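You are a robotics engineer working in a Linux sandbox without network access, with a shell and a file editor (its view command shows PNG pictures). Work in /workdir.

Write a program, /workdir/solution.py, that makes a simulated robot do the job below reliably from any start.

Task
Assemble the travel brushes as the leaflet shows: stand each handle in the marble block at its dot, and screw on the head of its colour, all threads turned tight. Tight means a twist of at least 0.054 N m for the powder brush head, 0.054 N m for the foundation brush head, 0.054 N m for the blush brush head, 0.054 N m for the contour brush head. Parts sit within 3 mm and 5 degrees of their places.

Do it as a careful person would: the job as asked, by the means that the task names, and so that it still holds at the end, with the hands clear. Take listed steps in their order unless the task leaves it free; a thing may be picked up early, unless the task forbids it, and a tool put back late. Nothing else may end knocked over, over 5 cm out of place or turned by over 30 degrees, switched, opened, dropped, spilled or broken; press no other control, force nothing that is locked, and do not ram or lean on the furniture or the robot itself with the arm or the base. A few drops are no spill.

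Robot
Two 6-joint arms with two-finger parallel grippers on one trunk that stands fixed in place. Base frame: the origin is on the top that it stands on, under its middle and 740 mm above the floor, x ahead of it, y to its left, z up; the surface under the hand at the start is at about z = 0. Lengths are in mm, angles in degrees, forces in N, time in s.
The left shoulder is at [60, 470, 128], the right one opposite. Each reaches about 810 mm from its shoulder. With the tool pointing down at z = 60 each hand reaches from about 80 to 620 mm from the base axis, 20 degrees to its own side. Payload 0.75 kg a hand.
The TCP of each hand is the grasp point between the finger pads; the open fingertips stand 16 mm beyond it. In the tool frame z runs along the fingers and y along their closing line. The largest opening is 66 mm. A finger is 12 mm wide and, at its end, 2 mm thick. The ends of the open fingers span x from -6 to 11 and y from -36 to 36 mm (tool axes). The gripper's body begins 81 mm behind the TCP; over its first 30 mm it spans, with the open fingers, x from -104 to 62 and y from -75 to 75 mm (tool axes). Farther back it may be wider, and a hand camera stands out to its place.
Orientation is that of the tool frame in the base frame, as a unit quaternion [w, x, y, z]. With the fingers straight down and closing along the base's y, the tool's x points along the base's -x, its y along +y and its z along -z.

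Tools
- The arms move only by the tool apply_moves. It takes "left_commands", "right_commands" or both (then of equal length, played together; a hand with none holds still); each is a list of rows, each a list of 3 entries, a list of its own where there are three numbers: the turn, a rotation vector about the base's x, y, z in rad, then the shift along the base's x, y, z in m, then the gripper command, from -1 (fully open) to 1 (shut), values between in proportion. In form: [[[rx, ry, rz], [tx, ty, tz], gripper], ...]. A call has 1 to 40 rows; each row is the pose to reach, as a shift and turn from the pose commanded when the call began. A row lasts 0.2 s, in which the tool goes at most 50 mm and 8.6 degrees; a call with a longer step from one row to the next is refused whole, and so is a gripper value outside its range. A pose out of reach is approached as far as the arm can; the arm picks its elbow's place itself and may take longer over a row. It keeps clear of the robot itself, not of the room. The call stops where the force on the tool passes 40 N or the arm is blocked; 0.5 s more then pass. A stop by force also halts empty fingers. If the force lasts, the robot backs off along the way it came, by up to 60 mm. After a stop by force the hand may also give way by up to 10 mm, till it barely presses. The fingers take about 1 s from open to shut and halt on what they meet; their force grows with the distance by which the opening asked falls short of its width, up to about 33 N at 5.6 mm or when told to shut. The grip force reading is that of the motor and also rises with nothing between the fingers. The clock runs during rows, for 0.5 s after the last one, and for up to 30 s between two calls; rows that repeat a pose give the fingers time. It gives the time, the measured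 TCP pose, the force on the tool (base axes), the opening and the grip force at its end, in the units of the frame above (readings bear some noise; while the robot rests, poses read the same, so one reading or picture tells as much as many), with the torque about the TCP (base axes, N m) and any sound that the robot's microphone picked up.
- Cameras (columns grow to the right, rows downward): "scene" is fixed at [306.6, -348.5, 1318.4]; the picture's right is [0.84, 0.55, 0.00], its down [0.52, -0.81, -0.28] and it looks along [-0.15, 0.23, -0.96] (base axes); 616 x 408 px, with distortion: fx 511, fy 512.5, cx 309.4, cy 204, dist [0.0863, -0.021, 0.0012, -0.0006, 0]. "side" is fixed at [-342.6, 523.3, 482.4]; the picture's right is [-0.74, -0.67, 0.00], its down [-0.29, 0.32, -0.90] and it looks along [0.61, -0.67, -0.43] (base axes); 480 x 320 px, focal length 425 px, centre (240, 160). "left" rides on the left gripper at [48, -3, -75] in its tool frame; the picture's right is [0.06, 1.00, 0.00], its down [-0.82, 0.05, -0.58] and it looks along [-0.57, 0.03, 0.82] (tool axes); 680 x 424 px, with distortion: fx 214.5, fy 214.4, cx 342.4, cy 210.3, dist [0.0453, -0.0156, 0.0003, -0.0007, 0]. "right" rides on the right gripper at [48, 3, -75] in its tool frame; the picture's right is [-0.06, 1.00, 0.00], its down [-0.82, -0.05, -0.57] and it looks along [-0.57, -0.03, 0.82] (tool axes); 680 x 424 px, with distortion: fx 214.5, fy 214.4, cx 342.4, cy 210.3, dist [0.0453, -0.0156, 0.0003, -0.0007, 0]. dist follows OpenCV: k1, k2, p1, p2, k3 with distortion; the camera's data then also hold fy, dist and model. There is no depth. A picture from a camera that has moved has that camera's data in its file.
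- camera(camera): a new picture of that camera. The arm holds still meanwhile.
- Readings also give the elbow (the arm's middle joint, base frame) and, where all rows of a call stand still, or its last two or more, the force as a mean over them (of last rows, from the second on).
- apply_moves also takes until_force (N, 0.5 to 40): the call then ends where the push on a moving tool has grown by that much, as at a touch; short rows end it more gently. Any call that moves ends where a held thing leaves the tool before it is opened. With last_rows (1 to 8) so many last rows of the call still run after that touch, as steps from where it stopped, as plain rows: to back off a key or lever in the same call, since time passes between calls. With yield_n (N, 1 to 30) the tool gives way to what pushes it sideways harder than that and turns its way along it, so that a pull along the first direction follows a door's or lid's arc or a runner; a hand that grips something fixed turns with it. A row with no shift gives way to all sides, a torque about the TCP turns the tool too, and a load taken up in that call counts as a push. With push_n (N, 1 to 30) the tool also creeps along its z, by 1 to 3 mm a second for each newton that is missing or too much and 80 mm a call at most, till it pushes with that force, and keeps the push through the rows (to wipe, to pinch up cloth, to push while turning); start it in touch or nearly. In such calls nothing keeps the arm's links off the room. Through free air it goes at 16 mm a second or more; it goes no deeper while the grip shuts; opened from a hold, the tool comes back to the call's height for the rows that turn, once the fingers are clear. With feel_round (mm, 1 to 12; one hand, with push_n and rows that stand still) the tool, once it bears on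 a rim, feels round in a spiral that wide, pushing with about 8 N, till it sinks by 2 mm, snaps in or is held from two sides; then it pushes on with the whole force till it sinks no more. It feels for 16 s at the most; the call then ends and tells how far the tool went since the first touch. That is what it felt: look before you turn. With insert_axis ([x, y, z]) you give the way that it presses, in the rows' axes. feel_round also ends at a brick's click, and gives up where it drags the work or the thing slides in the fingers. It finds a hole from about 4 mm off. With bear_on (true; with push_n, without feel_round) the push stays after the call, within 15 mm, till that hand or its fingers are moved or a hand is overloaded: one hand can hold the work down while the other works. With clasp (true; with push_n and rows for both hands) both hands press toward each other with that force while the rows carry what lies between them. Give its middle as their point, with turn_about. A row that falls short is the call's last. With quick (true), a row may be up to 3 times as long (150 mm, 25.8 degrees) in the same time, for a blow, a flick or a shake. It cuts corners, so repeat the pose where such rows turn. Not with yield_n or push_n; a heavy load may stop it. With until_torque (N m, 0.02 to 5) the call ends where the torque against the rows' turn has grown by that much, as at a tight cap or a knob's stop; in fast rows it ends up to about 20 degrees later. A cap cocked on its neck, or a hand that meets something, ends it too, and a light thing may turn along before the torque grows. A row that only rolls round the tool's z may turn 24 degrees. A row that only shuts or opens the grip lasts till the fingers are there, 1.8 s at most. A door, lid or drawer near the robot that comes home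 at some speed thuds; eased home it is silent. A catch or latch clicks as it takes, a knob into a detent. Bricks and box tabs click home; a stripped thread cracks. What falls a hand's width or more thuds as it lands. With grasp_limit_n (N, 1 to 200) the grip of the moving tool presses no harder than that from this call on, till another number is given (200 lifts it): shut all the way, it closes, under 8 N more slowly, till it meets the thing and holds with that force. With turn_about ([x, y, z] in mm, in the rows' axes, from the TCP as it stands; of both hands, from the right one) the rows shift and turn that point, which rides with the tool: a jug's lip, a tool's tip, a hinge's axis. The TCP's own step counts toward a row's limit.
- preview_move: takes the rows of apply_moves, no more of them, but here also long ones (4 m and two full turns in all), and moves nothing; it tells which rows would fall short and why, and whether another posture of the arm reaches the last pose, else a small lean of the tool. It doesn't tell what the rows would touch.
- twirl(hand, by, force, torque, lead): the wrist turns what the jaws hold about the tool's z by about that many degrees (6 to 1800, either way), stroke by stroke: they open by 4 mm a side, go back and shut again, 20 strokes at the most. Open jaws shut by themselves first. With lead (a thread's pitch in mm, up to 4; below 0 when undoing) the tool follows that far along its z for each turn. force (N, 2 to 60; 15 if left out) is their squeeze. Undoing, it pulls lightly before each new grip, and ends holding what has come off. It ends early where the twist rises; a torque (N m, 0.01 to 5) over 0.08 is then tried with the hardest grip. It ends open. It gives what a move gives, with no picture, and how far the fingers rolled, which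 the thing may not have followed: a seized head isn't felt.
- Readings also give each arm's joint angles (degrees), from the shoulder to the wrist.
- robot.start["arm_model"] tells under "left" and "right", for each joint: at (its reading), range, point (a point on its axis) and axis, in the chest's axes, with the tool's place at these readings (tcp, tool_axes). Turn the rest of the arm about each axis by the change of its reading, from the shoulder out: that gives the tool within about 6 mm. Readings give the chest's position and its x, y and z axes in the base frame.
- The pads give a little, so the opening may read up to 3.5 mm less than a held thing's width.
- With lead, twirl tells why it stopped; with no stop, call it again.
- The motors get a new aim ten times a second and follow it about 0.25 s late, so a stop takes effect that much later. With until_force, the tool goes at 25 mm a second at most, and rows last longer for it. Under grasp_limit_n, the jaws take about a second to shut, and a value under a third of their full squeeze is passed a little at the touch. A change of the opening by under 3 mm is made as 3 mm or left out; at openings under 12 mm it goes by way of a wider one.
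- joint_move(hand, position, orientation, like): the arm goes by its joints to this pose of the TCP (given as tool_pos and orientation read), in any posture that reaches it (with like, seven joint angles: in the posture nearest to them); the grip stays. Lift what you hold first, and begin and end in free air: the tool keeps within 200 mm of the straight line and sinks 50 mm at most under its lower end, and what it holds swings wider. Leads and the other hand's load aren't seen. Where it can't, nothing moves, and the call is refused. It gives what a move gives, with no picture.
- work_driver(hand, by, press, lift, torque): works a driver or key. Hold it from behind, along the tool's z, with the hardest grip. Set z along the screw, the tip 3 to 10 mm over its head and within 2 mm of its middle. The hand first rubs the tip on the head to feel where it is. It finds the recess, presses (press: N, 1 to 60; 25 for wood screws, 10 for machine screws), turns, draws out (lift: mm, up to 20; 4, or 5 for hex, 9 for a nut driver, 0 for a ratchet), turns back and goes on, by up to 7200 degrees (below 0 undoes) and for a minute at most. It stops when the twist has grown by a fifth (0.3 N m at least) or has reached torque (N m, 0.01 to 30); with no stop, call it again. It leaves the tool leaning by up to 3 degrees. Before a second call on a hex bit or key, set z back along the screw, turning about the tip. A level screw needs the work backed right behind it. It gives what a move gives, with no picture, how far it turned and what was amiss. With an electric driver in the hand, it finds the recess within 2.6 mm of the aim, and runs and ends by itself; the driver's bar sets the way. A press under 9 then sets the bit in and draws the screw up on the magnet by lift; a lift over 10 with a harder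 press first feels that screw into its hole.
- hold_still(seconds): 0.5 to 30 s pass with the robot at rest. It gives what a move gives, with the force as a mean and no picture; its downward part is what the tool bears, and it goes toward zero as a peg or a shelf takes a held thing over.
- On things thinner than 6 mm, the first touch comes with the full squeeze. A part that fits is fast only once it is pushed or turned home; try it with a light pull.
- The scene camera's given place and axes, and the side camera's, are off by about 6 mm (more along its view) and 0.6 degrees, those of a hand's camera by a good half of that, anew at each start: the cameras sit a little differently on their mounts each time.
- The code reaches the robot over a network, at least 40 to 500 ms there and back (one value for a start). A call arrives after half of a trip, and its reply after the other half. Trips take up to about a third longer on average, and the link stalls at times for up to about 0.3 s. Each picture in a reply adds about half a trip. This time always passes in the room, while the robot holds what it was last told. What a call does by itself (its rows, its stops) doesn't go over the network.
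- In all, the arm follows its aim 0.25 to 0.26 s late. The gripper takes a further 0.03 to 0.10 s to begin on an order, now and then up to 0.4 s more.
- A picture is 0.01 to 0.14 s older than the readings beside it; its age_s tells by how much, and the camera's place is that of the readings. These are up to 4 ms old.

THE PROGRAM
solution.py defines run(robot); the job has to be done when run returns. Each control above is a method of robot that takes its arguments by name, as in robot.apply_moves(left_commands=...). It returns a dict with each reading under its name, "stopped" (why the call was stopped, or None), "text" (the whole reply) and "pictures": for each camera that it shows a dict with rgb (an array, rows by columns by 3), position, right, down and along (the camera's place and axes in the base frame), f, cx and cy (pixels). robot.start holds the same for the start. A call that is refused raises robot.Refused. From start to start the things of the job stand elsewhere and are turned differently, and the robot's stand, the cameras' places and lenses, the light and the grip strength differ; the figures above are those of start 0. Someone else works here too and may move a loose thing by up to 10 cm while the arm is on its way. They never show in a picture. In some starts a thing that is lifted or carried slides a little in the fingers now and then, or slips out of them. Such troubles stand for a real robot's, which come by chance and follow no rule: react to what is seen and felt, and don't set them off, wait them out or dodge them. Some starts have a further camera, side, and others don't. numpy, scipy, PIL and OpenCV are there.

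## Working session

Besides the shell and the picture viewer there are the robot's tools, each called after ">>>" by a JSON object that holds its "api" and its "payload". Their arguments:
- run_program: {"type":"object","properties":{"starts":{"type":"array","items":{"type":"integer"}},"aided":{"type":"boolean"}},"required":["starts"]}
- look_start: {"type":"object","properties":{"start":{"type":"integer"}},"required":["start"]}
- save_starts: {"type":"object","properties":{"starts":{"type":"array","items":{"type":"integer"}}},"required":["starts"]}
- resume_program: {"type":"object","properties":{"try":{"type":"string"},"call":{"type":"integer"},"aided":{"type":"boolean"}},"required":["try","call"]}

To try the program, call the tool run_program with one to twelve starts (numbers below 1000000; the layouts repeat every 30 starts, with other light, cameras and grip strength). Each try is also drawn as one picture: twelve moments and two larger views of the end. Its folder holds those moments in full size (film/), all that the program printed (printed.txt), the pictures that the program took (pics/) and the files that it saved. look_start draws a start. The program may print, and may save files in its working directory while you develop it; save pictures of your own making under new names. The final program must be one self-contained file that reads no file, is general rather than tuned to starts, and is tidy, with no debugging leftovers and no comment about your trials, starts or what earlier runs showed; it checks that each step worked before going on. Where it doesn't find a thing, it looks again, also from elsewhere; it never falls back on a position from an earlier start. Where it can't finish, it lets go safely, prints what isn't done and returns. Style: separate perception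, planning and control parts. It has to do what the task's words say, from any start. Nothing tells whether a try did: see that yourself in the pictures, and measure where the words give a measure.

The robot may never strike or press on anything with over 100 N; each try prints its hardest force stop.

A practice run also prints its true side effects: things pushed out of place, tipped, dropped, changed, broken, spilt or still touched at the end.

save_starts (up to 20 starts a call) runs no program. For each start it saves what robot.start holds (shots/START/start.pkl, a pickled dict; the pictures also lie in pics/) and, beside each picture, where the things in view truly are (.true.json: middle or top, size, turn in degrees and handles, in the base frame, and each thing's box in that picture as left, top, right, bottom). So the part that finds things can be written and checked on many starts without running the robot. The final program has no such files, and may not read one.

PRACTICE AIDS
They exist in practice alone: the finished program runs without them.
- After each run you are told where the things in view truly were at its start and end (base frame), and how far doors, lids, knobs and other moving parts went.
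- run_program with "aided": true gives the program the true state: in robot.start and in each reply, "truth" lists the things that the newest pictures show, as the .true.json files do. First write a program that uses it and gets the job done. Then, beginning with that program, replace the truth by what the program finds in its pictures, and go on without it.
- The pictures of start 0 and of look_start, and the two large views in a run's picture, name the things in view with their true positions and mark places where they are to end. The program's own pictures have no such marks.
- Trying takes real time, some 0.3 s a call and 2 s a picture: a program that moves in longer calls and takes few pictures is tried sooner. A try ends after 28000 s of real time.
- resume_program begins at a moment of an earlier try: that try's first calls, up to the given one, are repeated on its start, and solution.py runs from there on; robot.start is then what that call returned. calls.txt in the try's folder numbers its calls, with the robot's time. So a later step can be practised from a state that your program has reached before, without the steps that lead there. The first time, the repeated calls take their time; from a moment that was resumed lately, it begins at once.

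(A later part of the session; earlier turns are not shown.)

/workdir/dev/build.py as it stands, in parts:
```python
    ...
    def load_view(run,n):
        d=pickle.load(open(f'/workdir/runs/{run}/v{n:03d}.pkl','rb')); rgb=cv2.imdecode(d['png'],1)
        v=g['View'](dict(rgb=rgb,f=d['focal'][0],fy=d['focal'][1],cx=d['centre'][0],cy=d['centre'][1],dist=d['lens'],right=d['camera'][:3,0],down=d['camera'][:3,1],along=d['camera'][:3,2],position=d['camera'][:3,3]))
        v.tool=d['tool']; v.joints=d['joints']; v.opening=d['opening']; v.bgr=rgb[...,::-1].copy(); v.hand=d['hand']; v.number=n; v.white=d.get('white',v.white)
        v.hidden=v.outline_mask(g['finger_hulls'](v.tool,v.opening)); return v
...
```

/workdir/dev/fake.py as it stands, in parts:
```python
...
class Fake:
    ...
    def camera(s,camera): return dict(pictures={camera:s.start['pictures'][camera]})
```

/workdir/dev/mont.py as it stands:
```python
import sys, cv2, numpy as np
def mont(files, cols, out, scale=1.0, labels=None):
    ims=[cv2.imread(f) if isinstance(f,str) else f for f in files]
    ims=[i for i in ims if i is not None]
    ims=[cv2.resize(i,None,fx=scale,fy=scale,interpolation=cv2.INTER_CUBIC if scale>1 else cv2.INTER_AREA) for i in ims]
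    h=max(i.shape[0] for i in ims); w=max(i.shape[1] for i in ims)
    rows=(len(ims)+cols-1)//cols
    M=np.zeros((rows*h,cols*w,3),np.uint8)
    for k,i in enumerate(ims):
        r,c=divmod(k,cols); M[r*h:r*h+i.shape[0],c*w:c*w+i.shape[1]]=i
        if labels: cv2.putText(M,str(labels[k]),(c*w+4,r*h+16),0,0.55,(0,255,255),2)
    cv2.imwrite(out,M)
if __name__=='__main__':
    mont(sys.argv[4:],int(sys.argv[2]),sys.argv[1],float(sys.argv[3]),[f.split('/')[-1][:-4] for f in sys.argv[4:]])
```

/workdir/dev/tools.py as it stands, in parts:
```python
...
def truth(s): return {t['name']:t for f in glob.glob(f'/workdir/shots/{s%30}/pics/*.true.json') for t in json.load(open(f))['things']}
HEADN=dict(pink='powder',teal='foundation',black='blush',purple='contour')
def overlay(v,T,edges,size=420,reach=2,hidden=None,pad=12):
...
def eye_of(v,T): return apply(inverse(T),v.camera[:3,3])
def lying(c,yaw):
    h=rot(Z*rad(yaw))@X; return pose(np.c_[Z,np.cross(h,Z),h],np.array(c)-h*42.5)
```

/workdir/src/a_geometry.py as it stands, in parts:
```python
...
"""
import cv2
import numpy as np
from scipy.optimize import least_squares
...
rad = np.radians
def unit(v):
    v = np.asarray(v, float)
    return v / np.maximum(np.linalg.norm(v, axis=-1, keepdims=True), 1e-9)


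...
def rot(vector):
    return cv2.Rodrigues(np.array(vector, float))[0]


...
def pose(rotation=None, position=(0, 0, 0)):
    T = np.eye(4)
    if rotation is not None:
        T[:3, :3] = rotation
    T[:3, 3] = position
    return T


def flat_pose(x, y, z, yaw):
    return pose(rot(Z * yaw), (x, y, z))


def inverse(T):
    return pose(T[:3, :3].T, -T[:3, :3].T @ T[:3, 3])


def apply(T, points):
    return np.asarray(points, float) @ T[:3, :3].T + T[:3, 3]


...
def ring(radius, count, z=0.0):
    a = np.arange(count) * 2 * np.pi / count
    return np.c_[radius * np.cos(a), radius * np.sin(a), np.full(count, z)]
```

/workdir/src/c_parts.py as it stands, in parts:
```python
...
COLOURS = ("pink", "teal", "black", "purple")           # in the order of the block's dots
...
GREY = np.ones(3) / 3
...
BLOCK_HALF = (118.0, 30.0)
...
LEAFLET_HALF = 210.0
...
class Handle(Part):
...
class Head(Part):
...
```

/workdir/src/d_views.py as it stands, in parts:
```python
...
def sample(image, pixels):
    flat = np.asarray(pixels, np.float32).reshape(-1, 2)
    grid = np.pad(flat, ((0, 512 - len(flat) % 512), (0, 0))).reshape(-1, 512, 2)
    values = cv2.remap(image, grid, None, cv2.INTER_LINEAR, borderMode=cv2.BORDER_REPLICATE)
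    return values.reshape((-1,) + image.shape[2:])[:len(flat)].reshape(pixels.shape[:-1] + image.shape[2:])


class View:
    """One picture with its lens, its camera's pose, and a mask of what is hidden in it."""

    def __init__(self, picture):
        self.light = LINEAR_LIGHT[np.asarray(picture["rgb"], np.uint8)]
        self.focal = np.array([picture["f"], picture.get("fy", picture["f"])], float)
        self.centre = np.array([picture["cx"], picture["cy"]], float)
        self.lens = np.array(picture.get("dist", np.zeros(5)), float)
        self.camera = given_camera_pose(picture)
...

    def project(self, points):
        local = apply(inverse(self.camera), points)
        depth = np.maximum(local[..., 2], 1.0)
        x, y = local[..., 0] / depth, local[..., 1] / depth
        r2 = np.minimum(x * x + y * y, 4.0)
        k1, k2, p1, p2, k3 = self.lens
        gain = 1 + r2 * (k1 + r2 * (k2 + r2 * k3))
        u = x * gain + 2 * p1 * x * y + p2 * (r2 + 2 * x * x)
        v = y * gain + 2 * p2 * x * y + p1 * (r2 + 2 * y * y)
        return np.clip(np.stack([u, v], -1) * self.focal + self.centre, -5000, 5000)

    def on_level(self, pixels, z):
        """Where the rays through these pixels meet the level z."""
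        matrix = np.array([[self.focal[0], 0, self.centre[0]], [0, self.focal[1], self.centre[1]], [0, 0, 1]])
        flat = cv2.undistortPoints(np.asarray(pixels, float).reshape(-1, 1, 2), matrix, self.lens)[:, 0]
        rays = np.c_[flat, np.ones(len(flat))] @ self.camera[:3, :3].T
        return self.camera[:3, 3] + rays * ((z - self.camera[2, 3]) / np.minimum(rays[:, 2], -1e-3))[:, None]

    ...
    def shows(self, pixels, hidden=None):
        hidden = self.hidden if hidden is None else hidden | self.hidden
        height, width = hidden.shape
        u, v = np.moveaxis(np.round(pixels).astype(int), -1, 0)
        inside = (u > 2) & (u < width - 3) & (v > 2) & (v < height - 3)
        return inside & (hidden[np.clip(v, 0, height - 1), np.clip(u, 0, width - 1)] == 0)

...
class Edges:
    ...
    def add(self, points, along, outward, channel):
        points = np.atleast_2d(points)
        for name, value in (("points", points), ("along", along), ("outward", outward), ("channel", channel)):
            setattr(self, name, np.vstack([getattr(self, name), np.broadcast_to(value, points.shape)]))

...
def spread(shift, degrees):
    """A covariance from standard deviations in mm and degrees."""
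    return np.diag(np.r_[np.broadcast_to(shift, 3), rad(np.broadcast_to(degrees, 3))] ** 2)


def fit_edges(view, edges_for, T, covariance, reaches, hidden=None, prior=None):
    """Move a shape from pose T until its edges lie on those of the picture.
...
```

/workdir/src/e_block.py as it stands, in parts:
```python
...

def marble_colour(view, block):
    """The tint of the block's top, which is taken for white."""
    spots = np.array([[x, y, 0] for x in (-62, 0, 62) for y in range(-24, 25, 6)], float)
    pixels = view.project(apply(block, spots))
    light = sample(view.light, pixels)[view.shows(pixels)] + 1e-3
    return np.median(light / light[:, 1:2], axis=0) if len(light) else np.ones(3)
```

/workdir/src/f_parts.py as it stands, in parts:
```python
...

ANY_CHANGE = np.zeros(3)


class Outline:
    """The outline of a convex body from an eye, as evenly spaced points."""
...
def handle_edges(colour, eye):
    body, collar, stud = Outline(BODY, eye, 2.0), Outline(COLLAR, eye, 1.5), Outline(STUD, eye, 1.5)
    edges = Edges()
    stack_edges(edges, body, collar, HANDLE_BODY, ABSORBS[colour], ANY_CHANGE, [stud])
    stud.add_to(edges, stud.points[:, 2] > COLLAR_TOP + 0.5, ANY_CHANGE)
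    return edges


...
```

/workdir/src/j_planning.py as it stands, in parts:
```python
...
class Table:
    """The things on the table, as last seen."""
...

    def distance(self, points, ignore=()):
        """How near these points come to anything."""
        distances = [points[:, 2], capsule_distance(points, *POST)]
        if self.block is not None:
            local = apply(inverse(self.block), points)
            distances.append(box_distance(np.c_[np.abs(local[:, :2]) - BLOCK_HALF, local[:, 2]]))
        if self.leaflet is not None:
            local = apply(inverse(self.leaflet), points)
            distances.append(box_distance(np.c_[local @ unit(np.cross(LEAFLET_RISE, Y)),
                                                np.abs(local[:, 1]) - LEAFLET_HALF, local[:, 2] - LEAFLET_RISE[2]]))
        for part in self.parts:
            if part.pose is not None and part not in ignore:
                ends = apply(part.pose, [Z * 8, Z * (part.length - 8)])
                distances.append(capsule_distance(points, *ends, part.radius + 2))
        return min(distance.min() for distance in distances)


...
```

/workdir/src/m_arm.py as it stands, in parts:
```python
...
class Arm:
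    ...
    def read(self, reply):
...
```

View /workdir/view/m.png

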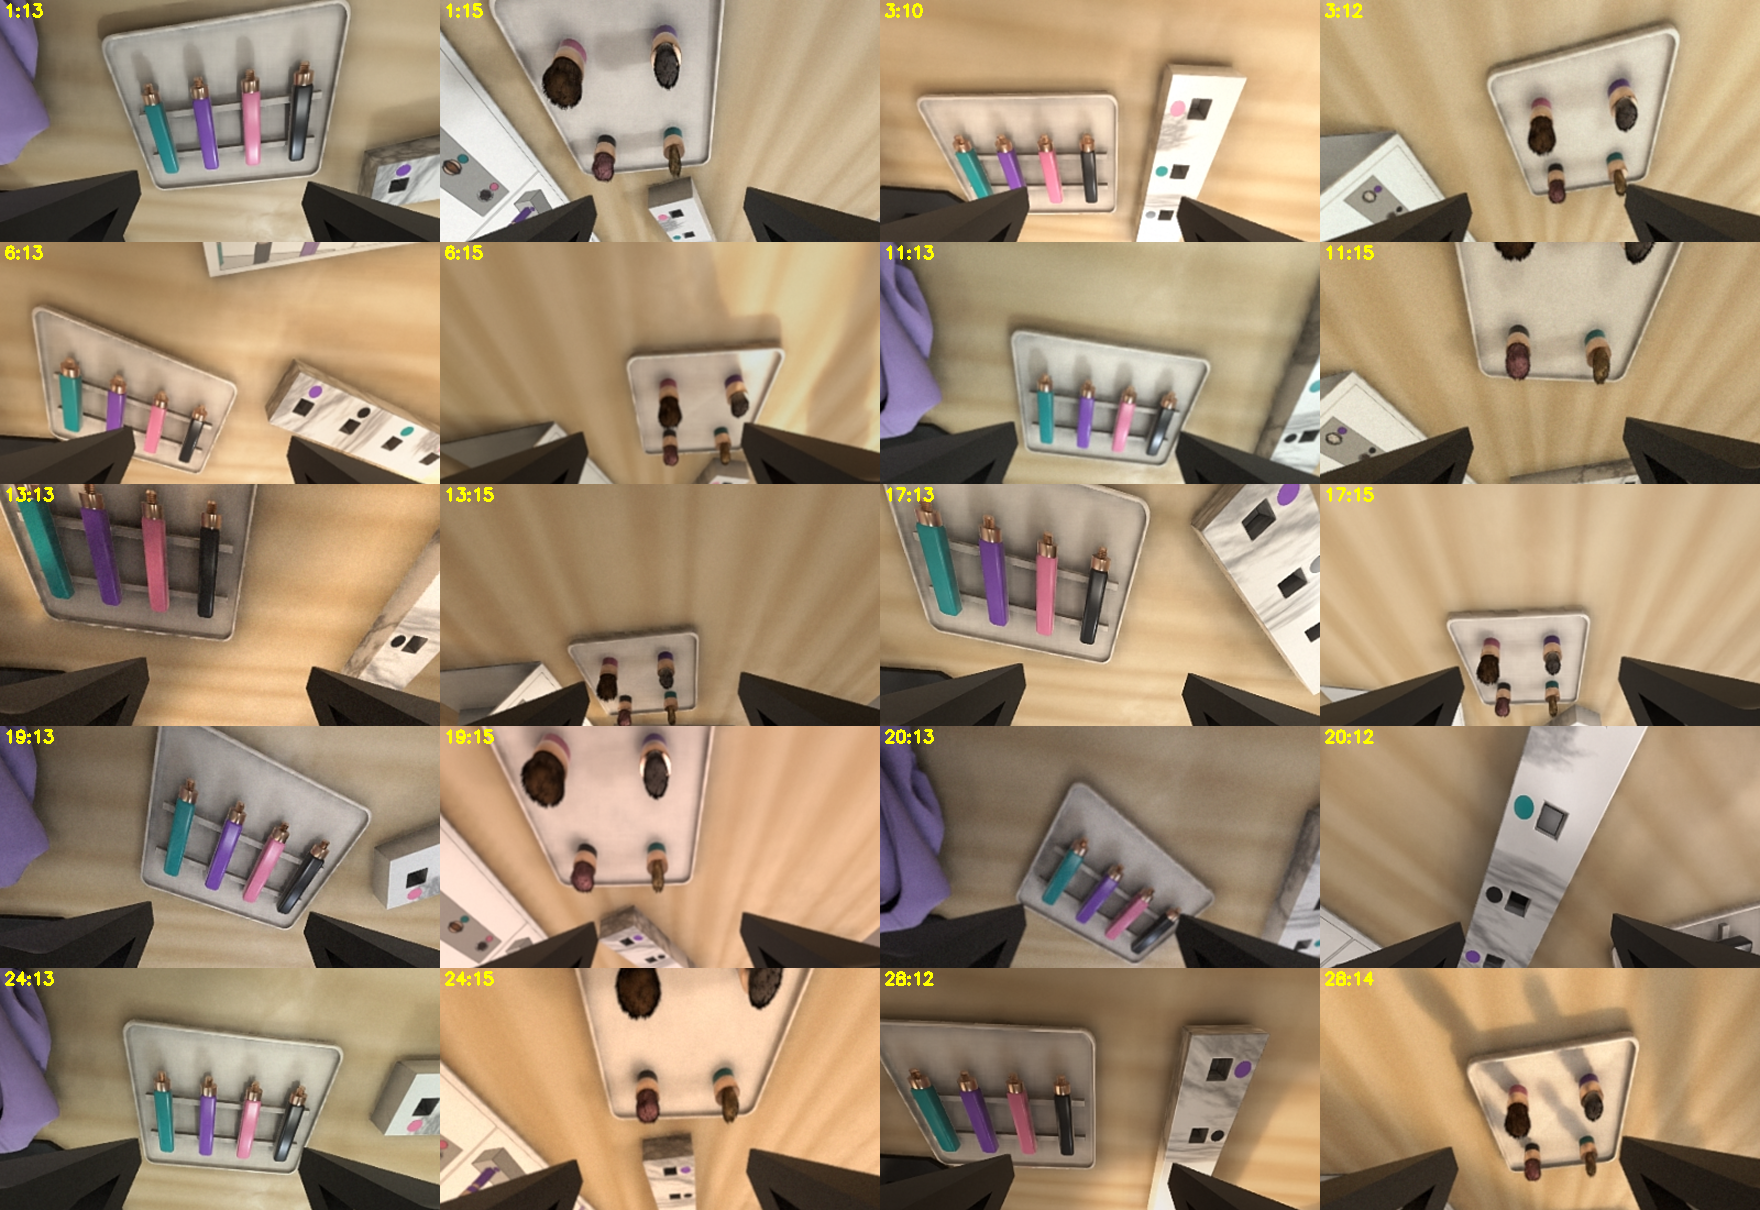

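```bash
cd /workdir && python3 - <<'E'
s=open('/workdir/src/e_block.py').read()
a=s.index('def marble_colour')
s=s[:a]+'''def marble_colour(view, block):
    """The tint of the block's top, which is taken for white."""
    spots = np.array([[x + dx, y, 0] for x in (-62, 0, 62) for dx in range(-15, 16, 3) for y in range(-26, 27, 3)])
    pixels = view.project(apply(block, spots))
    light = sample(view.light, pixels)[view.shows(pixels)] + 1e-3
    light = light[light.max(1) < 0.9]
    return np.median(light / light[:, 1:2], axis=0) if len(light) else np.ones(3)
'''
open('/workdir/src/e_block.py','w').write(s)
s=open('/workdir/src/d_views.py').read()
s=s.replace('''class View:''','''def ramp(value, zero, one):
    return np.clip((value - zero) / (one - zero), 0, 1)


class View:''')
s=s.replace('''    def project(self''','''    @cached_property
    def likeness(self):
        """Maps from 0 to 1 of how much each pixel looks like each paint, like copper, and like bristles."""
        level = np.log(cv2.GaussianBlur(self.light, (0, 0), 0.6) / np.float32(self.white) + 0.004) / 2.2
        red, blue = level[..., 0] - level[..., 1], level[..., 2] - level[..., 1]
        bright = level.max(-1)
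        shade = bright - cv2.blur(cv2.dilate(cv2.medianBlur(bright, 5), np.ones((61, 61))), (41, 41))
        return {"pink": ramp(red, 0.15, 0.3) * ramp(blue, -0.08, 0.04) * ramp(blue - red, -0.05, -0.2),
                "purple": ramp(red, 0.05, 0.2) * ramp(blue, 0.15, 0.3) * ramp(blue - red, -0.1, 0.02),
                "teal": ramp(red, -0.08, -0.22) * ramp(blue - red, 0.0, 0.12),
                "black": ramp(shade, -0.6, -0.95) * ramp(np.hypot(red, blue), 0.35, 0.2),
                "copper": ramp(red, 0.1, 0.22) * ramp(blue, -0.03, -0.12) * ramp(shade, -1.3, -0.9),
                "dark": ramp(shade, -0.35, -0.7)}

    def project(self''')
open('/workdir/src/d_views.py','w').write(s)
s=open('/workdir/src/a_geometry.py').read()
s=s.replace('import cv2\n','from functools import cached_property\n\nimport cv2\n')
open('/workdir/src/a_geometry.py','w').write(s)
E
cat >> src/f_parts.py <<'E'


def part_edges(part):
    return lambda eye: (handle_edges if isinstance(part, Handle) else head_edges)(part.colour, eye)


def resemblance(view, part, feet, axes, hidden=None):
    """For each of many poses, from 0 to 1, how much the colours there are those of the part."""
    toward = view.camera[:3, 3] - (feet + axes * part.paint[1] / 2)
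    toward = unit(toward - axes * (toward * axes).sum(1)[:, None])
    across = np.cross(axes, toward)
    r = part.radius

    def mean(kind, spots, unseen):
        s, u, w = np.array(spots, float).T[:, None, :, None]
        pixels = view.project(feet[:, None] + s * axes[:, None] + u * toward[:, None] + w * across[:, None])
        return np.where(view.shows(pixels, hidden), sample(view.likeness[kind], pixels), unseen).mean(1)

    def surface(span, count, inset):
        return [(s, r * 0.95, w) for s in np.linspace(span[0] + inset, span[1] - inset, count)
                for w in (-r / 2.5, 0, r / 2.5)]

    count = 8 if isinstance(part, Handle) else 2
    flanks = [(s, r / 2, w) for s in np.linspace(3, part.paint[1] - 3, count) for w in (-r - 7, r + 7)]
    beyond = [(-9, r, w) for w in (-4, 0, 4)]
    paint = mean(part.colour, surface(part.paint, count, 3.5), 0.3)
    metal = mean("copper", surface(part.metal, 2, 3.0), 0.3)
    alone = (1 - mean(part.colour, flanks, 0.2)) * (1 - mean(part.colour, beyond, 0.2))
    if isinstance(part, Handle):
        return paint * alone * (0.6 + 0.4 * metal) * (1 - mean(part.colour, surface((72, 84), 2, 2.0), 0.2))
    bristles = mean("dark", [(s, 4, w) for s in (34, 39) for w in (-3, 3)], 0.4)
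    return paint * alone * (0.15 + 0.85 * metal) * (0.3 + 0.7 * bristles)


def part_pose(foot, axis):
    """Upright, or lying with x upward."""
    return pose(np.eye(3) if axis[2] > 0.7 else np.c_[Z, np.cross(axis, Z), axis], foot)


def resting_doubt(part, T, shift):
    """How far a part that rests on something may be from this pose."""
    if T[2, 2] > 0.7:
        return spread([shift, shift, 3.0], [0.5, 0.5, 25.0 if part.square else 0.01])
    return spread([4.0, shift, shift], [6.0, 1.5 if part.square else 5.0, 0.5 if part.square else 0.01])


class Sighting:
    """A part's pose fitted to a picture, and how well the picture agrees with it."""

    def __init__(self, view, part, guess, covariance, reaches, hidden=None):
        fit = fit_edges(view, part_edges(part), guess, covariance, reaches, hidden)
        self.pose, self.covariance = fit.pose, fit.covariance
        self.colours = resemblance(view, part, fit.pose[None, :3, 3], fit.pose[None, :3, 2], hidden)[0]
        self.edges = fit.matched / max(fit.in_sight, 25)
        self.merit = self.colours * self.edges


def search_part(view, part, standing, allowed=lambda places: True, hidden=None):
    """Find a part anywhere in the picture, standing or lying."""
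    likely = (view.likeness[part.colour] > 0.5) & (view.hidden == 0)
    inner = cv2.distanceTransform(likely.astype(np.uint8), cv2.DIST_L2, 3)
    ridge = (inner > 0) & (inner < 30) & (inner >= 0.85 * cv2.dilate(inner, np.ones((5, 5))))
    pixels = np.argwhere(ridge)[:, ::-1]
    if len(pixels) == 0:
        return None
    middle = part.paint[1] / 2
    feet, axes = [], []
    for height in part.standing_heights if standing else part.lying_heights:
        spots = view.on_level(pixels, height + (middle if standing else part.radius * 0.8))
        spots = spots[(np.abs(spots[:, :2] - (280, 0)) < (280, 520)).all(1) & allowed(spots)]
        spots = spots[np.unique(np.round(spots / (1.5 if standing else 3.0)), axis=0, return_index=True)[1]]
        spots = spots[::len(spots) // 1200 + 1]
        toward = unit((view.camera[:3, 3] - spots) * [1, 1, 0])
        for axis in [Z] if standing else ring(1.0, 48):
            offset = toward * part.radius if standing else Z * part.radius * 0.8
            feet.append(spots - offset - axis * middle)
            axes.append(np.tile(axis, (len(spots), 1)))
    feet, axes = np.vstack(feet), np.vstack(axes)
    if len(feet) == 0:
        return None
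    scores = resemblance(view, part, feet, axes, hidden)
    sightings = []
    for _ in range(3):
        best = scores.argmax()
        if scores[best] < 0.25:
            break
        guess = part_pose(feet[best], axes[best])
        for turn in rad([0, 30, -30]) if standing and part.square else [0.0]:
            sightings.append(Sighting(view, part, guess @ pose(rot(Z * turn)), resting_doubt(part, guess, 4.0),
                                      (5, 3, 2, 2), hidden))
        scores[np.linalg.norm(feet - feet[best], axis=1) < 12] = 0
    return max(sightings, key=lambda sighting: sighting.merit, default=None)
E
cat > dev/t_search.py <<'E'
import sys; sys.path.insert(0,'/workdir/dev')
from tools import *
import time,re
bad=[]
for s in (1,3,6,11,13,17,19,20,24,28):
    run=f'009_start{s}'; n=len(glob.glob(f'runs/{run}/v*.pkl')); T=truth(s)
    for k in range(n-4,n+1):
        v=load_view(run,k); out=[]; t=time.time()
        for c in COLOURS:
            for part,st,name in ((Handle(c),False,c+' brush handle'),(Head(c),True,HEADN[c]+' brush head')):
                r=search_part(v,part,st); tc=np.array(T[name]['centre'])
                mine=(v.hand=='left')==(not st)
                vis=v.shows(v.project(tc[None]-(Z*20 if st else 0)))[0]
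                if r is None:
                    if mine: out.append('None' if vis else '-')
                    continue
                part.pose=r.pose; e=part.middle-tc; wrong=np.linalg.norm(e[:2])>22 or (not st and r.pose[0,2]<0)
                if mine or (wrong and r.merit>.12): out.append(f"{c[:2]}{'WRONG'+type(part).__name__ if wrong else ''} {r.colours:.2f}/{r.edges:.2f}"+(f" z{e[2]:.0f}" if not wrong else ''))
                if (wrong and r.merit>.12) or (mine and r.merit<.25): bad.append(overlay(v,r.pose,part_edges(part)(eye_of(v,r.pose)),200,pad=20))
        print(s,k,v.hand[0],' | '.join(out))
mont(bad[:45],9,'view/m.png',1,list(range(45)))
E
python3 dev/t_search.py
```

```text
1 13 l pi 0.75/0.65 z2 | te 0.91/0.75 z-4 | bl 0.45/0.71 z-1 | pu 0.89/0.79 z-4
1 14 l pi 0.90/0.59 z-4 | te 0.80/0.94 z-1 | blWRONGHandle 0.30/0.32 | pu 0.89/0.87 z-1
1 15 r piWRONGHandle 0.30/0.52 | pi 0.82/0.80 z-5 | teWRONGHandle 0.29/0.49 | te 0.76/0.94 z-2 | bl 0.89/0.94 z-3 | puWRONGHandle 0.27/0.55 | pu 0.28/0.86 z-2
1 16 r piWRONGHandle 0.44/0.36 | pi 1.00/0.89 z-4 | teWRONGHandle 0.39/0.38 | te 0.69/0.91 z-2 | blWRONGHandle 0.36/0.53 | bl 0.96/0.90 z-3 | puWRONGHandle 0.45/0.33 | pu 0.88/0.77 z-4
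1 17 r pi 0.60/0.90 z-3 | teWRONGHandle 0.48/0.28 | te 0.89/0.93 z-3 | bl 0.77/0.95 z-3 | puWRONGHandle 0.28/0.44 | pu 0.94/0.87 z-2
3 10 l pi 0.74/0.69 z-3 | te 0.55/0.87 z-3 | bl 0.69/0.90 z-6 | pu 0.49/0.85 z-6
3 11 l pi 0.77/0.63 z-3 | te 0.72/0.83 z-5 | bl 0.71/0.97 z-3 | pu 0.76/0.80 z-4
3 12 r pi 0.95/0.88 z-5 | te 0.73/0.90 z-3 | bl 0.83/0.98 z-3 | pu 0.69/0.81 z-3
3 13 r piWRONGHandle 0.35/0.36 | pi 0.97/0.75 z-5 | te 0.77/0.78 z-4 | bl 0.88/0.93 z-4 | puWRONGHandle 0.35/0.40 | pu 0.35/0.80 z-2
3 14 r piWRONGHandle 0.52/0.37 | pi 0.96/0.94 z-5 | teWRONGHandle 0.26/0.47 | te 0.72/0.97 z-3 | bl 0.89/0.87 z-3 | puWRONGHandle 0.45/0.35 | pu 0.82/0.74 z-2
6 13 l pi 0.82/0.57 z6 | te 0.82/0.57 z-1 | bl 0.49/0.79 z-6 | pu 0.53/0.77 z-11
6 14 l pi 0.65/0.50 z-1 | te 0.77/0.80 z5 | bl 0.69/0.83 z-3 | pu 0.82/0.82 z-0 | puWRONGHead 0.62/0.53
6 15 r piWRONGHandle 0.37/0.46 | pi 0.88/0.95 z-3 | teWRONGHandle 0.33/0.62 | te 0.24/0.97 z-3 | blWRONGHead 0.90/0.97 | puWRONGHandle 0.26/0.48 | None
6 16 r pi 0.98/0.82 z-4 | te 0.85/0.82 z-2 | bl 0.51/0.97 z-2 | None
6 17 r piWRONGHandle 0.58/0.52 | pi 0.92/0.91 z-4 | te 0.60/0.93 z-3 | blWRONGHandle 0.40/0.42 | bl 0.92/0.91 z-4 | puWRONGHandle 0.41/0.41 | pu 0.38/0.86 z-3
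11 13 l pi 0.71/0.36 z-5 | te 0.75/0.77 z-7 | blWRONGHandle 0.44/0.29 | pu 0.78/0.60 z1
11 14 l pi 0.95/0.46 z-6 | te 0.87/0.84 z-6 | bl 0.47/0.44 z-6 | pu 0.94/0.78 z-4
11 15 r - | teWRONGHandle 0.34/0.54 | te 0.73/0.88 z-3 | bl 0.68/0.88 z-3 | puWRONGHandle 0.39/0.37 | -
11 16 r pi 0.98/0.73 z-5 | teWRONGHandle 0.37/0.36 | te 0.49/0.78 z-4 | bl 0.78/0.89 z-4 | puWRONGHandle 0.41/0.37 | -
11 17 r pi 0.95/0.85 z-5 | te 0.80/0.91 z-3 | blWRONGHandle 0.39/0.40 | bl 0.86/0.86 z-4 | pu 0.74/0.88 z-3
13 13 l pi 0.88/0.66 z1 | te 0.76/0.92 z-7 | bl 0.62/0.87 z-5 | pu 0.89/0.73 z-9
13 14 l pi 0.74/0.54 z-7 | te 0.58/0.98 z-1 | bl 0.59/0.41 z2 | pu 0.57/0.88 z-11
13 15 r piWRONGHandle 0.23/0.55 | pi 0.95/0.95 z-3 | teWRONGHandle 0.33/0.56 | te 0.81/0.94 z-3 | blWRONGHandle 0.63/0.42 | bl 0.60/0.90 z-2 | puWRONGHandle 0.33/0.41 | pu 0.78/0.96 z-2
13 16 r piWRONGHandle 0.36/0.41 | pi 0.96/0.93 z-4 | te 0.51/0.90 z-3 | bl 0.77/0.95 z-2 | pu 0.87/0.96 z-3
13 17 r pi 0.87/0.73 z-4 | te 0.91/0.90 z-3 | bl 0.95/0.77 z-4 | pu 0.87/0.89 z-3
17 13 l pi 0.96/0.63 z1 | te 0.92/0.83 z-6 | bl 0.79/0.89 z0 | pu 0.95/0.78 z-3
17 14 l pi 0.76/0.73 z1 | te 0.71/0.85 z1 | bl 0.72/0.61 z1 | pu 0.74/0.94 z-0
17 15 r piWRONGHandle 0.29/0.55 | pi 0.97/0.91 z-4 | teWRONGHandle 0.33/0.59 | te 0.84/0.95 z-2 | blWRONGHandle 0.74/0.63 | bl 0.85/0.97 z-3 | puWRONGHandle 0.39/0.82 | pu 0.82/0.96 z-2
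17 16 r piWRONGHandle 0.36/0.49 | pi 1.00/0.97 z-5 | te 0.39/0.83 z-2 | bl 0.90/0.98 z-3 | pu 0.91/0.86 z-4
17 17 r pi 0.81/0.78 z-6 | te 0.72/0.88 z-2 | blWRONGHandle 0.42/0.34 | bl 0.93/0.75 z-4 | pu 0.88/0.94 z-3
19 13 l pi 0.81/0.39 z3 | te 0.91/0.84 z1 | bl 0.56/0.86 z-1 | pu 0.83/0.85 z-5
19 14 l pi 0.93/0.29 z-8 | te 0.90/0.92 z0 | blWRONGHandle 0.36/0.43 | pu 0.95/0.76 z-2
19 15 r pi 0.61/0.74 z-4 | teWRONGHandle 0.38/0.70 | te 0.68/0.94 z-3 | bl 0.80/0.93 z-4 | puWRONGHandle 0.51/0.50 | None
19 16 r pi 0.99/0.85 z-4 | te 0.82/0.93 z-3 | bl 0.87/0.93 z-2 | pu 0.91/0.88 z-3
19 17 r None | teWRONGHandle 0.44/0.63 | te 0.69/0.94 z-3 | blWRONGHandle 0.57/0.48 | bl 0.60/0.82 z-3 | puWRONGHandle 0.76/0.43 | pu 0.85/0.85 z-2
20 12 r - | - | blWRONGHandle 0.65/0.66 | blWRONGHead 0.49/0.69 | -
20 13 l pi 0.77/0.41 z2 | te 0.81/0.61 z-6 | bl 0.43/0.47 z-11 | pu 0.78/0.57 z-2
20 14 l pi 0.76/0.51 z0 | te 0.70/0.65 z-4 | bl 0.44/1.00 z-8 | pu 0.78/0.50 z-3
20 15 r pi 0.73/0.89 z-4 | teWRONGHandle 0.33/0.59 | te 0.83/0.87 z-3 | blWRONGHandle 0.39/0.50 | bl 0.93/0.96 z-3 | pu 0.59/0.83 z-3
20 16 r pi 0.97/0.70 z-5 | te 0.56/0.80 z-3 | bl 0.92/0.87 z-4 | puWRONGHandle 0.57/0.39 | None
24 13 l pi 0.59/0.59 z2 | te 0.77/0.83 z-2 | blWRONGHandle 0.41/0.39 | blWRONGHead 0.48/0.49 | puWRONGHandle 0.90/0.65
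24 14 l piWRONGHandle 0.60/0.50 | te 0.88/0.92 z-0 | bl 0.23/0.68 z-0 | pu 0.86/0.84 z-3
24 15 r None | te 0.62/0.92 z-2 | bl 0.80/0.90 z-3 | -
24 16 r piWRONGHandle 0.41/0.36 | pi 1.00/0.82 z-4 | teWRONGHandle 0.31/0.39 | te 0.57/0.89 z-3 | bl 0.88/0.87 z-3 | -
24 17 r pi 0.94/0.80 z-4 | te 0.69/0.88 z-3 | blWRONGHandle 0.51/0.54 | bl 0.86/0.94 z-3 | pu 0.53/0.87 z-3
28 12 l pi 0.82/0.35 z-4 | te 0.87/0.88 z-6 | bl 0.68/0.70 z-8 | pu 0.69/0.78 z-4
28 13 l pi 0.77/0.48 z-3 | te 0.73/0.88 z-0 | blWRONGHandle 0.32/0.72 | pu 0.73/0.66 z-0
28 14 r pi 0.94/0.89 z-4 | te 0.67/0.93 z-3 | blWRONGHandle 0.58/0.57 | bl 0.71/0.97 z-3 | puWRONGHandle 0.26/0.51 | pu 0.79/0.88 z-3
28 15 r pi 1.00/0.70 z-4 | te 0.76/0.76 z-4 | bl 0.80/0.91 z-4 | pu 0.53/0.61 z-2
28 16 r pi 0.74/0.76 z-5 | te 0.70/0.91 z-4 | blWRONGHandle 0.35/0.53 | bl 0.87/0.80 z-4 | pu 0.52/0.79 z-3
```

View /workdir/view/m.png

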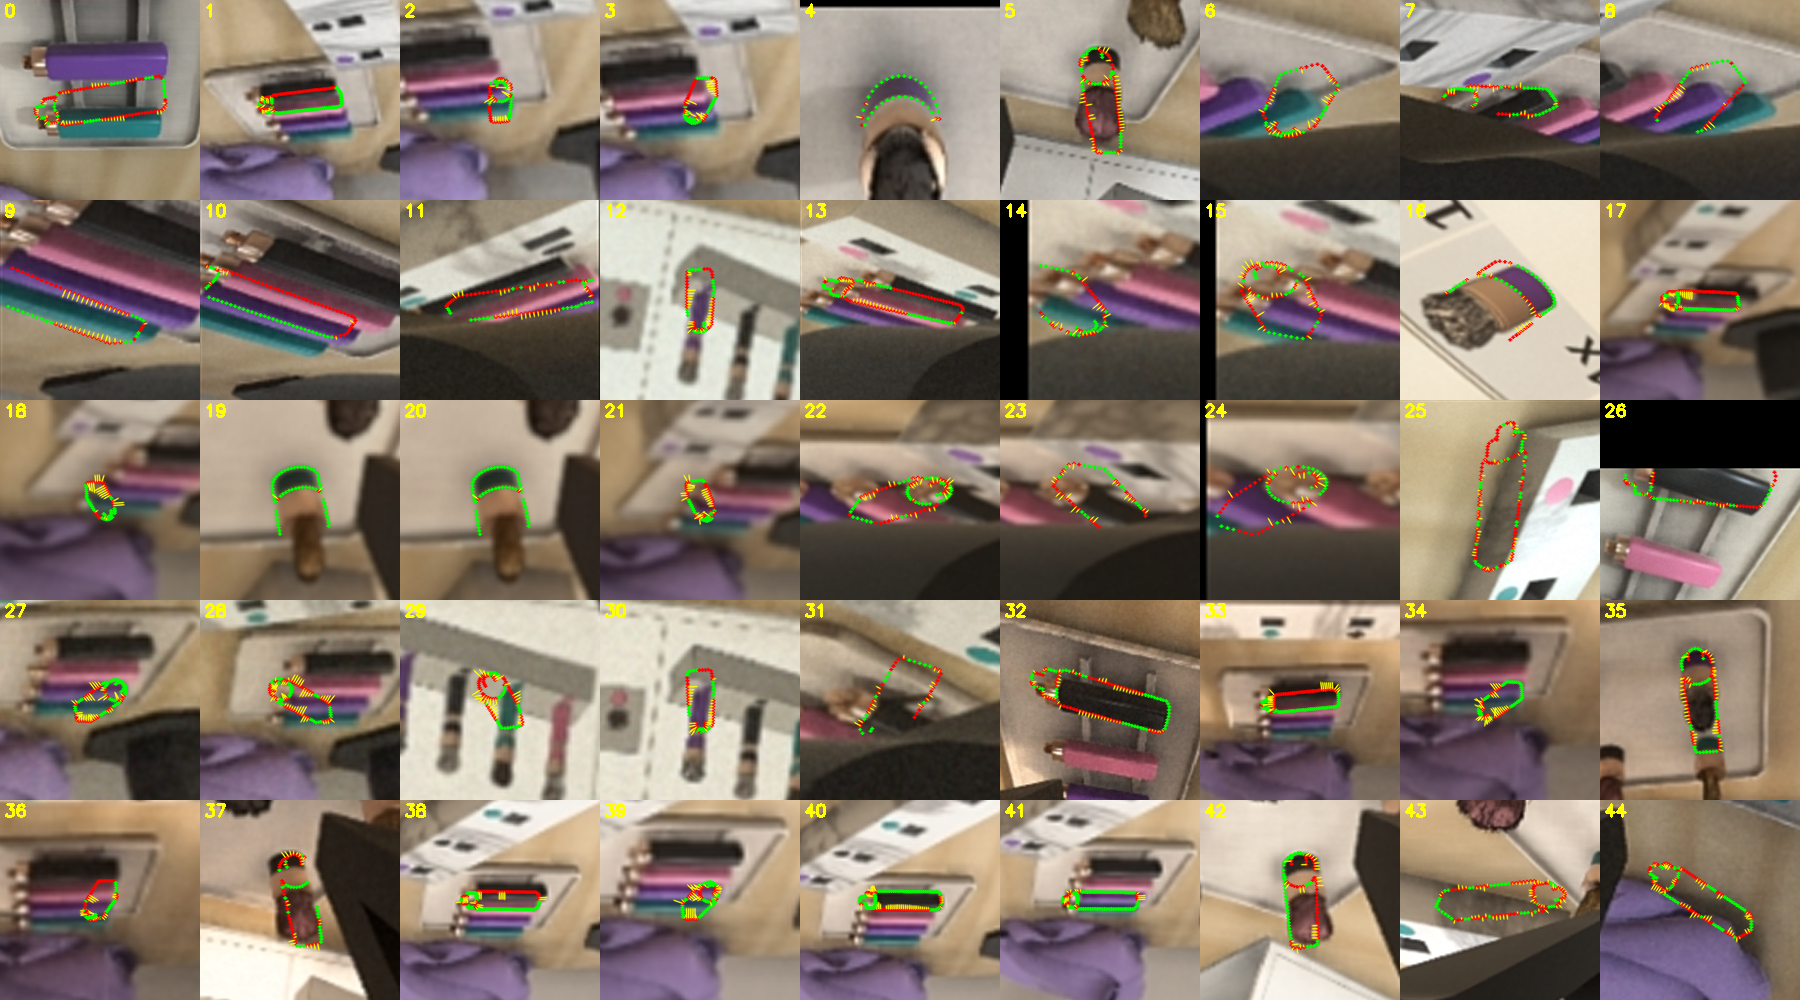

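```bash
cd /workdir && python3 - <<'E'
s=open('/workdir/src/f_parts.py').read()
s=s.replace('''ANY_CHANGE = np.zeros(3)
''','''ANY_CHANGE = np.zeros(3)
PAINT_EDGE = {"pink": np.array([-0.55, 1, 0]), "teal": np.array([1, -0.55, 0]), "black": GREY,
              "purple": np.array([0, 1, -0.55])}
''').replace("ABSORBS[colour]","PAINT_EDGE[colour]")
s=s.replace('''        spots = spots[(np.abs(spots[:, :2] - (280, 0)) < (280, 520)).all(1) & allowed(spots)]
''','''        rays = spots - view.camera[:3, 3]
        spots = spots[(np.linalg.norm(rays, axis=1) < 420) & (unit(rays)[:, 2] < -0.45) & allowed(spots)]
''')
s=s.replace('''    metal = mean("copper", surface(part.metal, 2, 3.0), 0.3)
''','''    metal = np.minimum(1.5 * mean("copper", surface(part.metal, 2, 3.0), 0.2), 1)
''')
s=s.replace("paint * alone * (0.6 + 0.4 * metal)","paint * alone * (0.3 + 0.7 * metal)")
s=s.replace("for axis in [Z] if standing else ring(1.0, 48):","for axis in [Z] if standing else ring(1.0, 72):")
s=s.replace('''    for _ in range(3):
        best''','''    for _ in range(4):
        best''')
open('/workdir/src/f_parts.py','w').write(s)
s=open('/workdir/src/j_planning.py').read()
s=s.replace('''    def distance(self''','''    def may_hold(self, places):
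        """Which of these places are on the table and neither in the block nor behind the leaflet."""
        possible = (np.abs(places[:, :2] - (260, 0)) < (300, 520)).all(1)
        possible &= (np.abs(apply(inverse(self.block), places)[:, :2]) > np.add(BLOCK_HALF, 4)).any(1)
        if self.leaflet is not None:
            local = apply(inverse(self.leaflet), places)
            possible &= (local[:, 0] < 5) | (np.abs(local[:, 1]) > LEAFLET_HALF + local[:, 0])
        return possible

    def distance(self''')
open('/workdir/src/j_planning.py','w').write(s)
s=open('/workdir/dev/t_search.py').read()
s=s.replace("    for k in range(n-4","""    tb=Table(); B=T['marble block']; tb.block=flat_pose(*B['centre'][:2],36,rad(B['yaw'])); L=T['leaflet']; tb.leaflet=flat_pose(*L['centre'][:2],0,rad(L['yaw']+90))@pose(None,[-96,0,0])
    for k in range(n-4""").replace("search_part(v,part,st)","search_part(v,part,st,tb.may_hold)").replace("print(s,k,v.hand[0],' | '.join(out))","(v.hand=='left' or 'WRONG' in str(out)) and print(s,k,v.hand[0],' | '.join(out))").replace("(mine and r.merit<.25)","(mine and r.merit<.35)")
open('/workdir/dev/t_search.py','w').write(s)
E
time python3 dev/t_search.py
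```

```text
1 13 l pi 0.84/0.85 z-8 | te 1.00/0.72 z-4 | bl 0.57/0.47 z4 | pu 1.00/0.78 z-5
1 14 l pi 1.00/0.69 z-4 | te 0.84/0.95 z0 | blWRONGHandle 0.31/0.37 | pu 1.00/0.90 z-1
1 15 r pi 0.99/0.80 z-5 | te 0.92/0.93 z-2 | blWRONGHandle 0.37/0.33 | bl 0.96/0.96 z-2 | pu 0.38/0.86 z-2
1 16 r piWRONGHandle 0.41/0.40 | pi 1.00/0.97 z-4 | te 0.85/0.91 z-2 | blWRONGHandle 0.46/0.29 | bl 0.99/0.90 z-3 | pu 1.00/0.81 z-3
3 10 l pi 0.84/0.82 z-10 | te 0.63/0.92 z-6 | bl 0.79/0.90 z-6 | pu 0.51/0.83 z-6
3 11 l pi 0.74/0.87 z-6 | te 0.62/0.84 z-5 | bl 0.65/0.96 z-4 | pu 0.71/0.94 z-4
6 13 l pi 0.85/0.72 z-3 | te 0.88/0.56 z-1 | bl 0.39/0.73 z1 | pu 0.53/0.75 z-11
6 14 l pi 0.72/0.80 z-4 | te 0.76/0.80 z5 | bl 0.66/0.82 z-3 | pu 0.88/0.90 z0
6 15 r pi 0.88/0.95 z-3 | te 0.25/0.95 z-3 | blWRONGHandle 0.32/0.42 | blWRONGHead 0.95/0.97 | None
11 13 l pi 0.75/0.63 z-7 | te 0.68/0.79 z-8 | bl 0.48/0.33 z-0 | pu 0.75/0.86 z-8
11 14 l pi 1.00/0.76 z-8 | te 1.00/0.83 z-4 | bl 0.19/0.63 z-18 | pu 1.00/0.84 z-5
11 16 r pi 1.00/0.75 z-5 | te 0.67/0.80 z-4 | bl 0.87/0.89 z-3 | puWRONGHead 0.18/0.17
11 17 r pi 0.98/0.89 z-5 | te 0.89/0.91 z-3 | blWRONGHandle 0.38/0.46 | bl 0.92/0.86 z-4 | pu 0.77/0.88 z-2
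13 13 l pi 1.00/0.62 z-11 | te 0.84/0.95 z-5 | bl 0.68/0.84 z-5 | pu 0.97/0.81 z-8
13 14 l pi 0.62/0.83 z-4 | te 0.41/0.98 z-1 | bl 0.65/0.40 z2 | pu 0.40/1.00 z-5
13 15 r pi 0.99/0.95 z-3 | te 0.91/0.92 z-2 | blWRONGHandle 0.63/0.42 | bl 0.64/0.90 z-2 | pu 0.88/0.96 z-2
13 16 r piWRONGHandle 0.29/0.46 | pi 1.00/0.93 z-3 | te 0.57/0.94 z-3 | bl 0.82/0.95 z-2 | pu 1.00/0.96 z-2
17 13 l pi 1.00/0.72 z-10 | te 1.00/0.89 z-2 | bl 0.82/0.89 z0 | pu 1.00/0.80 z-3
17 14 l pi 0.72/0.85 z-1 | te 0.61/0.84 z3 | bl 0.75/0.92 z-1 | pu 0.67/0.96 z-0
17 15 r pi 0.98/0.98 z-4 | te 0.96/0.95 z-2 | blWRONGHandle 0.61/0.38 | bl 0.92/0.97 z-2 | pu 0.88/0.96 z-2
17 16 r piWRONGHandle 0.37/0.49 | pi 1.00/0.95 z-5 | te 0.52/0.81 z-2 | bl 0.97/0.98 z-3 | pu 1.00/0.88 z-3
17 17 r pi 0.95/0.88 z-6 | te 0.77/0.86 z-2 | blWRONGHandle 0.42/0.31 | bl 1.00/0.75 z-4 | pu 0.94/0.96 z-2
19 13 l pi 0.93/0.61 z-0 | te 1.00/0.89 z0 | bl 0.62/0.85 z-1 | blWRONGHead 0.37/0.37 | pu 0.93/0.65 z-6
19 14 l pi 1.00/0.60 z-3 | te 1.00/0.94 z0 | blWRONGHandle 0.35/0.44 | pu 1.00/0.86 z-2
20 12 r - | - | blWRONGHead 0.63/0.69 | -
20 13 l pi 0.99/0.48 z3 | te 0.94/0.66 z-0 | bl 0.48/0.47 z-11 | pu 0.82/0.59 z-1
20 14 l pi 0.95/0.74 z-4 | te 0.85/0.64 z-2 | blWRONGHandle 0.38/0.41 | pu 0.71/0.58 z-7
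24 13 l pi 0.56/0.67 z-1 | te 0.74/0.83 z-2 | bl 0.42/0.35 z-0 | blWRONGHead 0.57/0.49 | pu 0.70/0.86 z-4
24 14 l pi 1.00/0.44 z-1 | te 1.00/0.93 z1 | blWRONGHandle 0.38/0.37 | pu 1.00/0.88 z-3
24 15 r None | te 0.71/0.92 z-2 | blWRONGHandle 0.39/0.50 | bl 0.96/0.90 z-3 | -
28 12 l pi 0.94/0.65 z-6 | te 1.00/0.90 z-4 | bl 0.71/0.71 z-8 | pu 0.80/0.83 z-2
28 13 l pi 0.66/0.87 z-1 | te 0.63/0.89 z1 | bl 0.36/0.91 z-1 | pu 0.65/0.85 z1
28 16 r pi 0.74/0.86 z-5 | te 0.72/0.91 z-4 | blWRONGHandle 0.36/0.42 | bl 0.90/0.80 z-4 | pu 0.53/0.83 z-3
real	0m31.478s
user	0m27.134s
sys	0m3.577s
```

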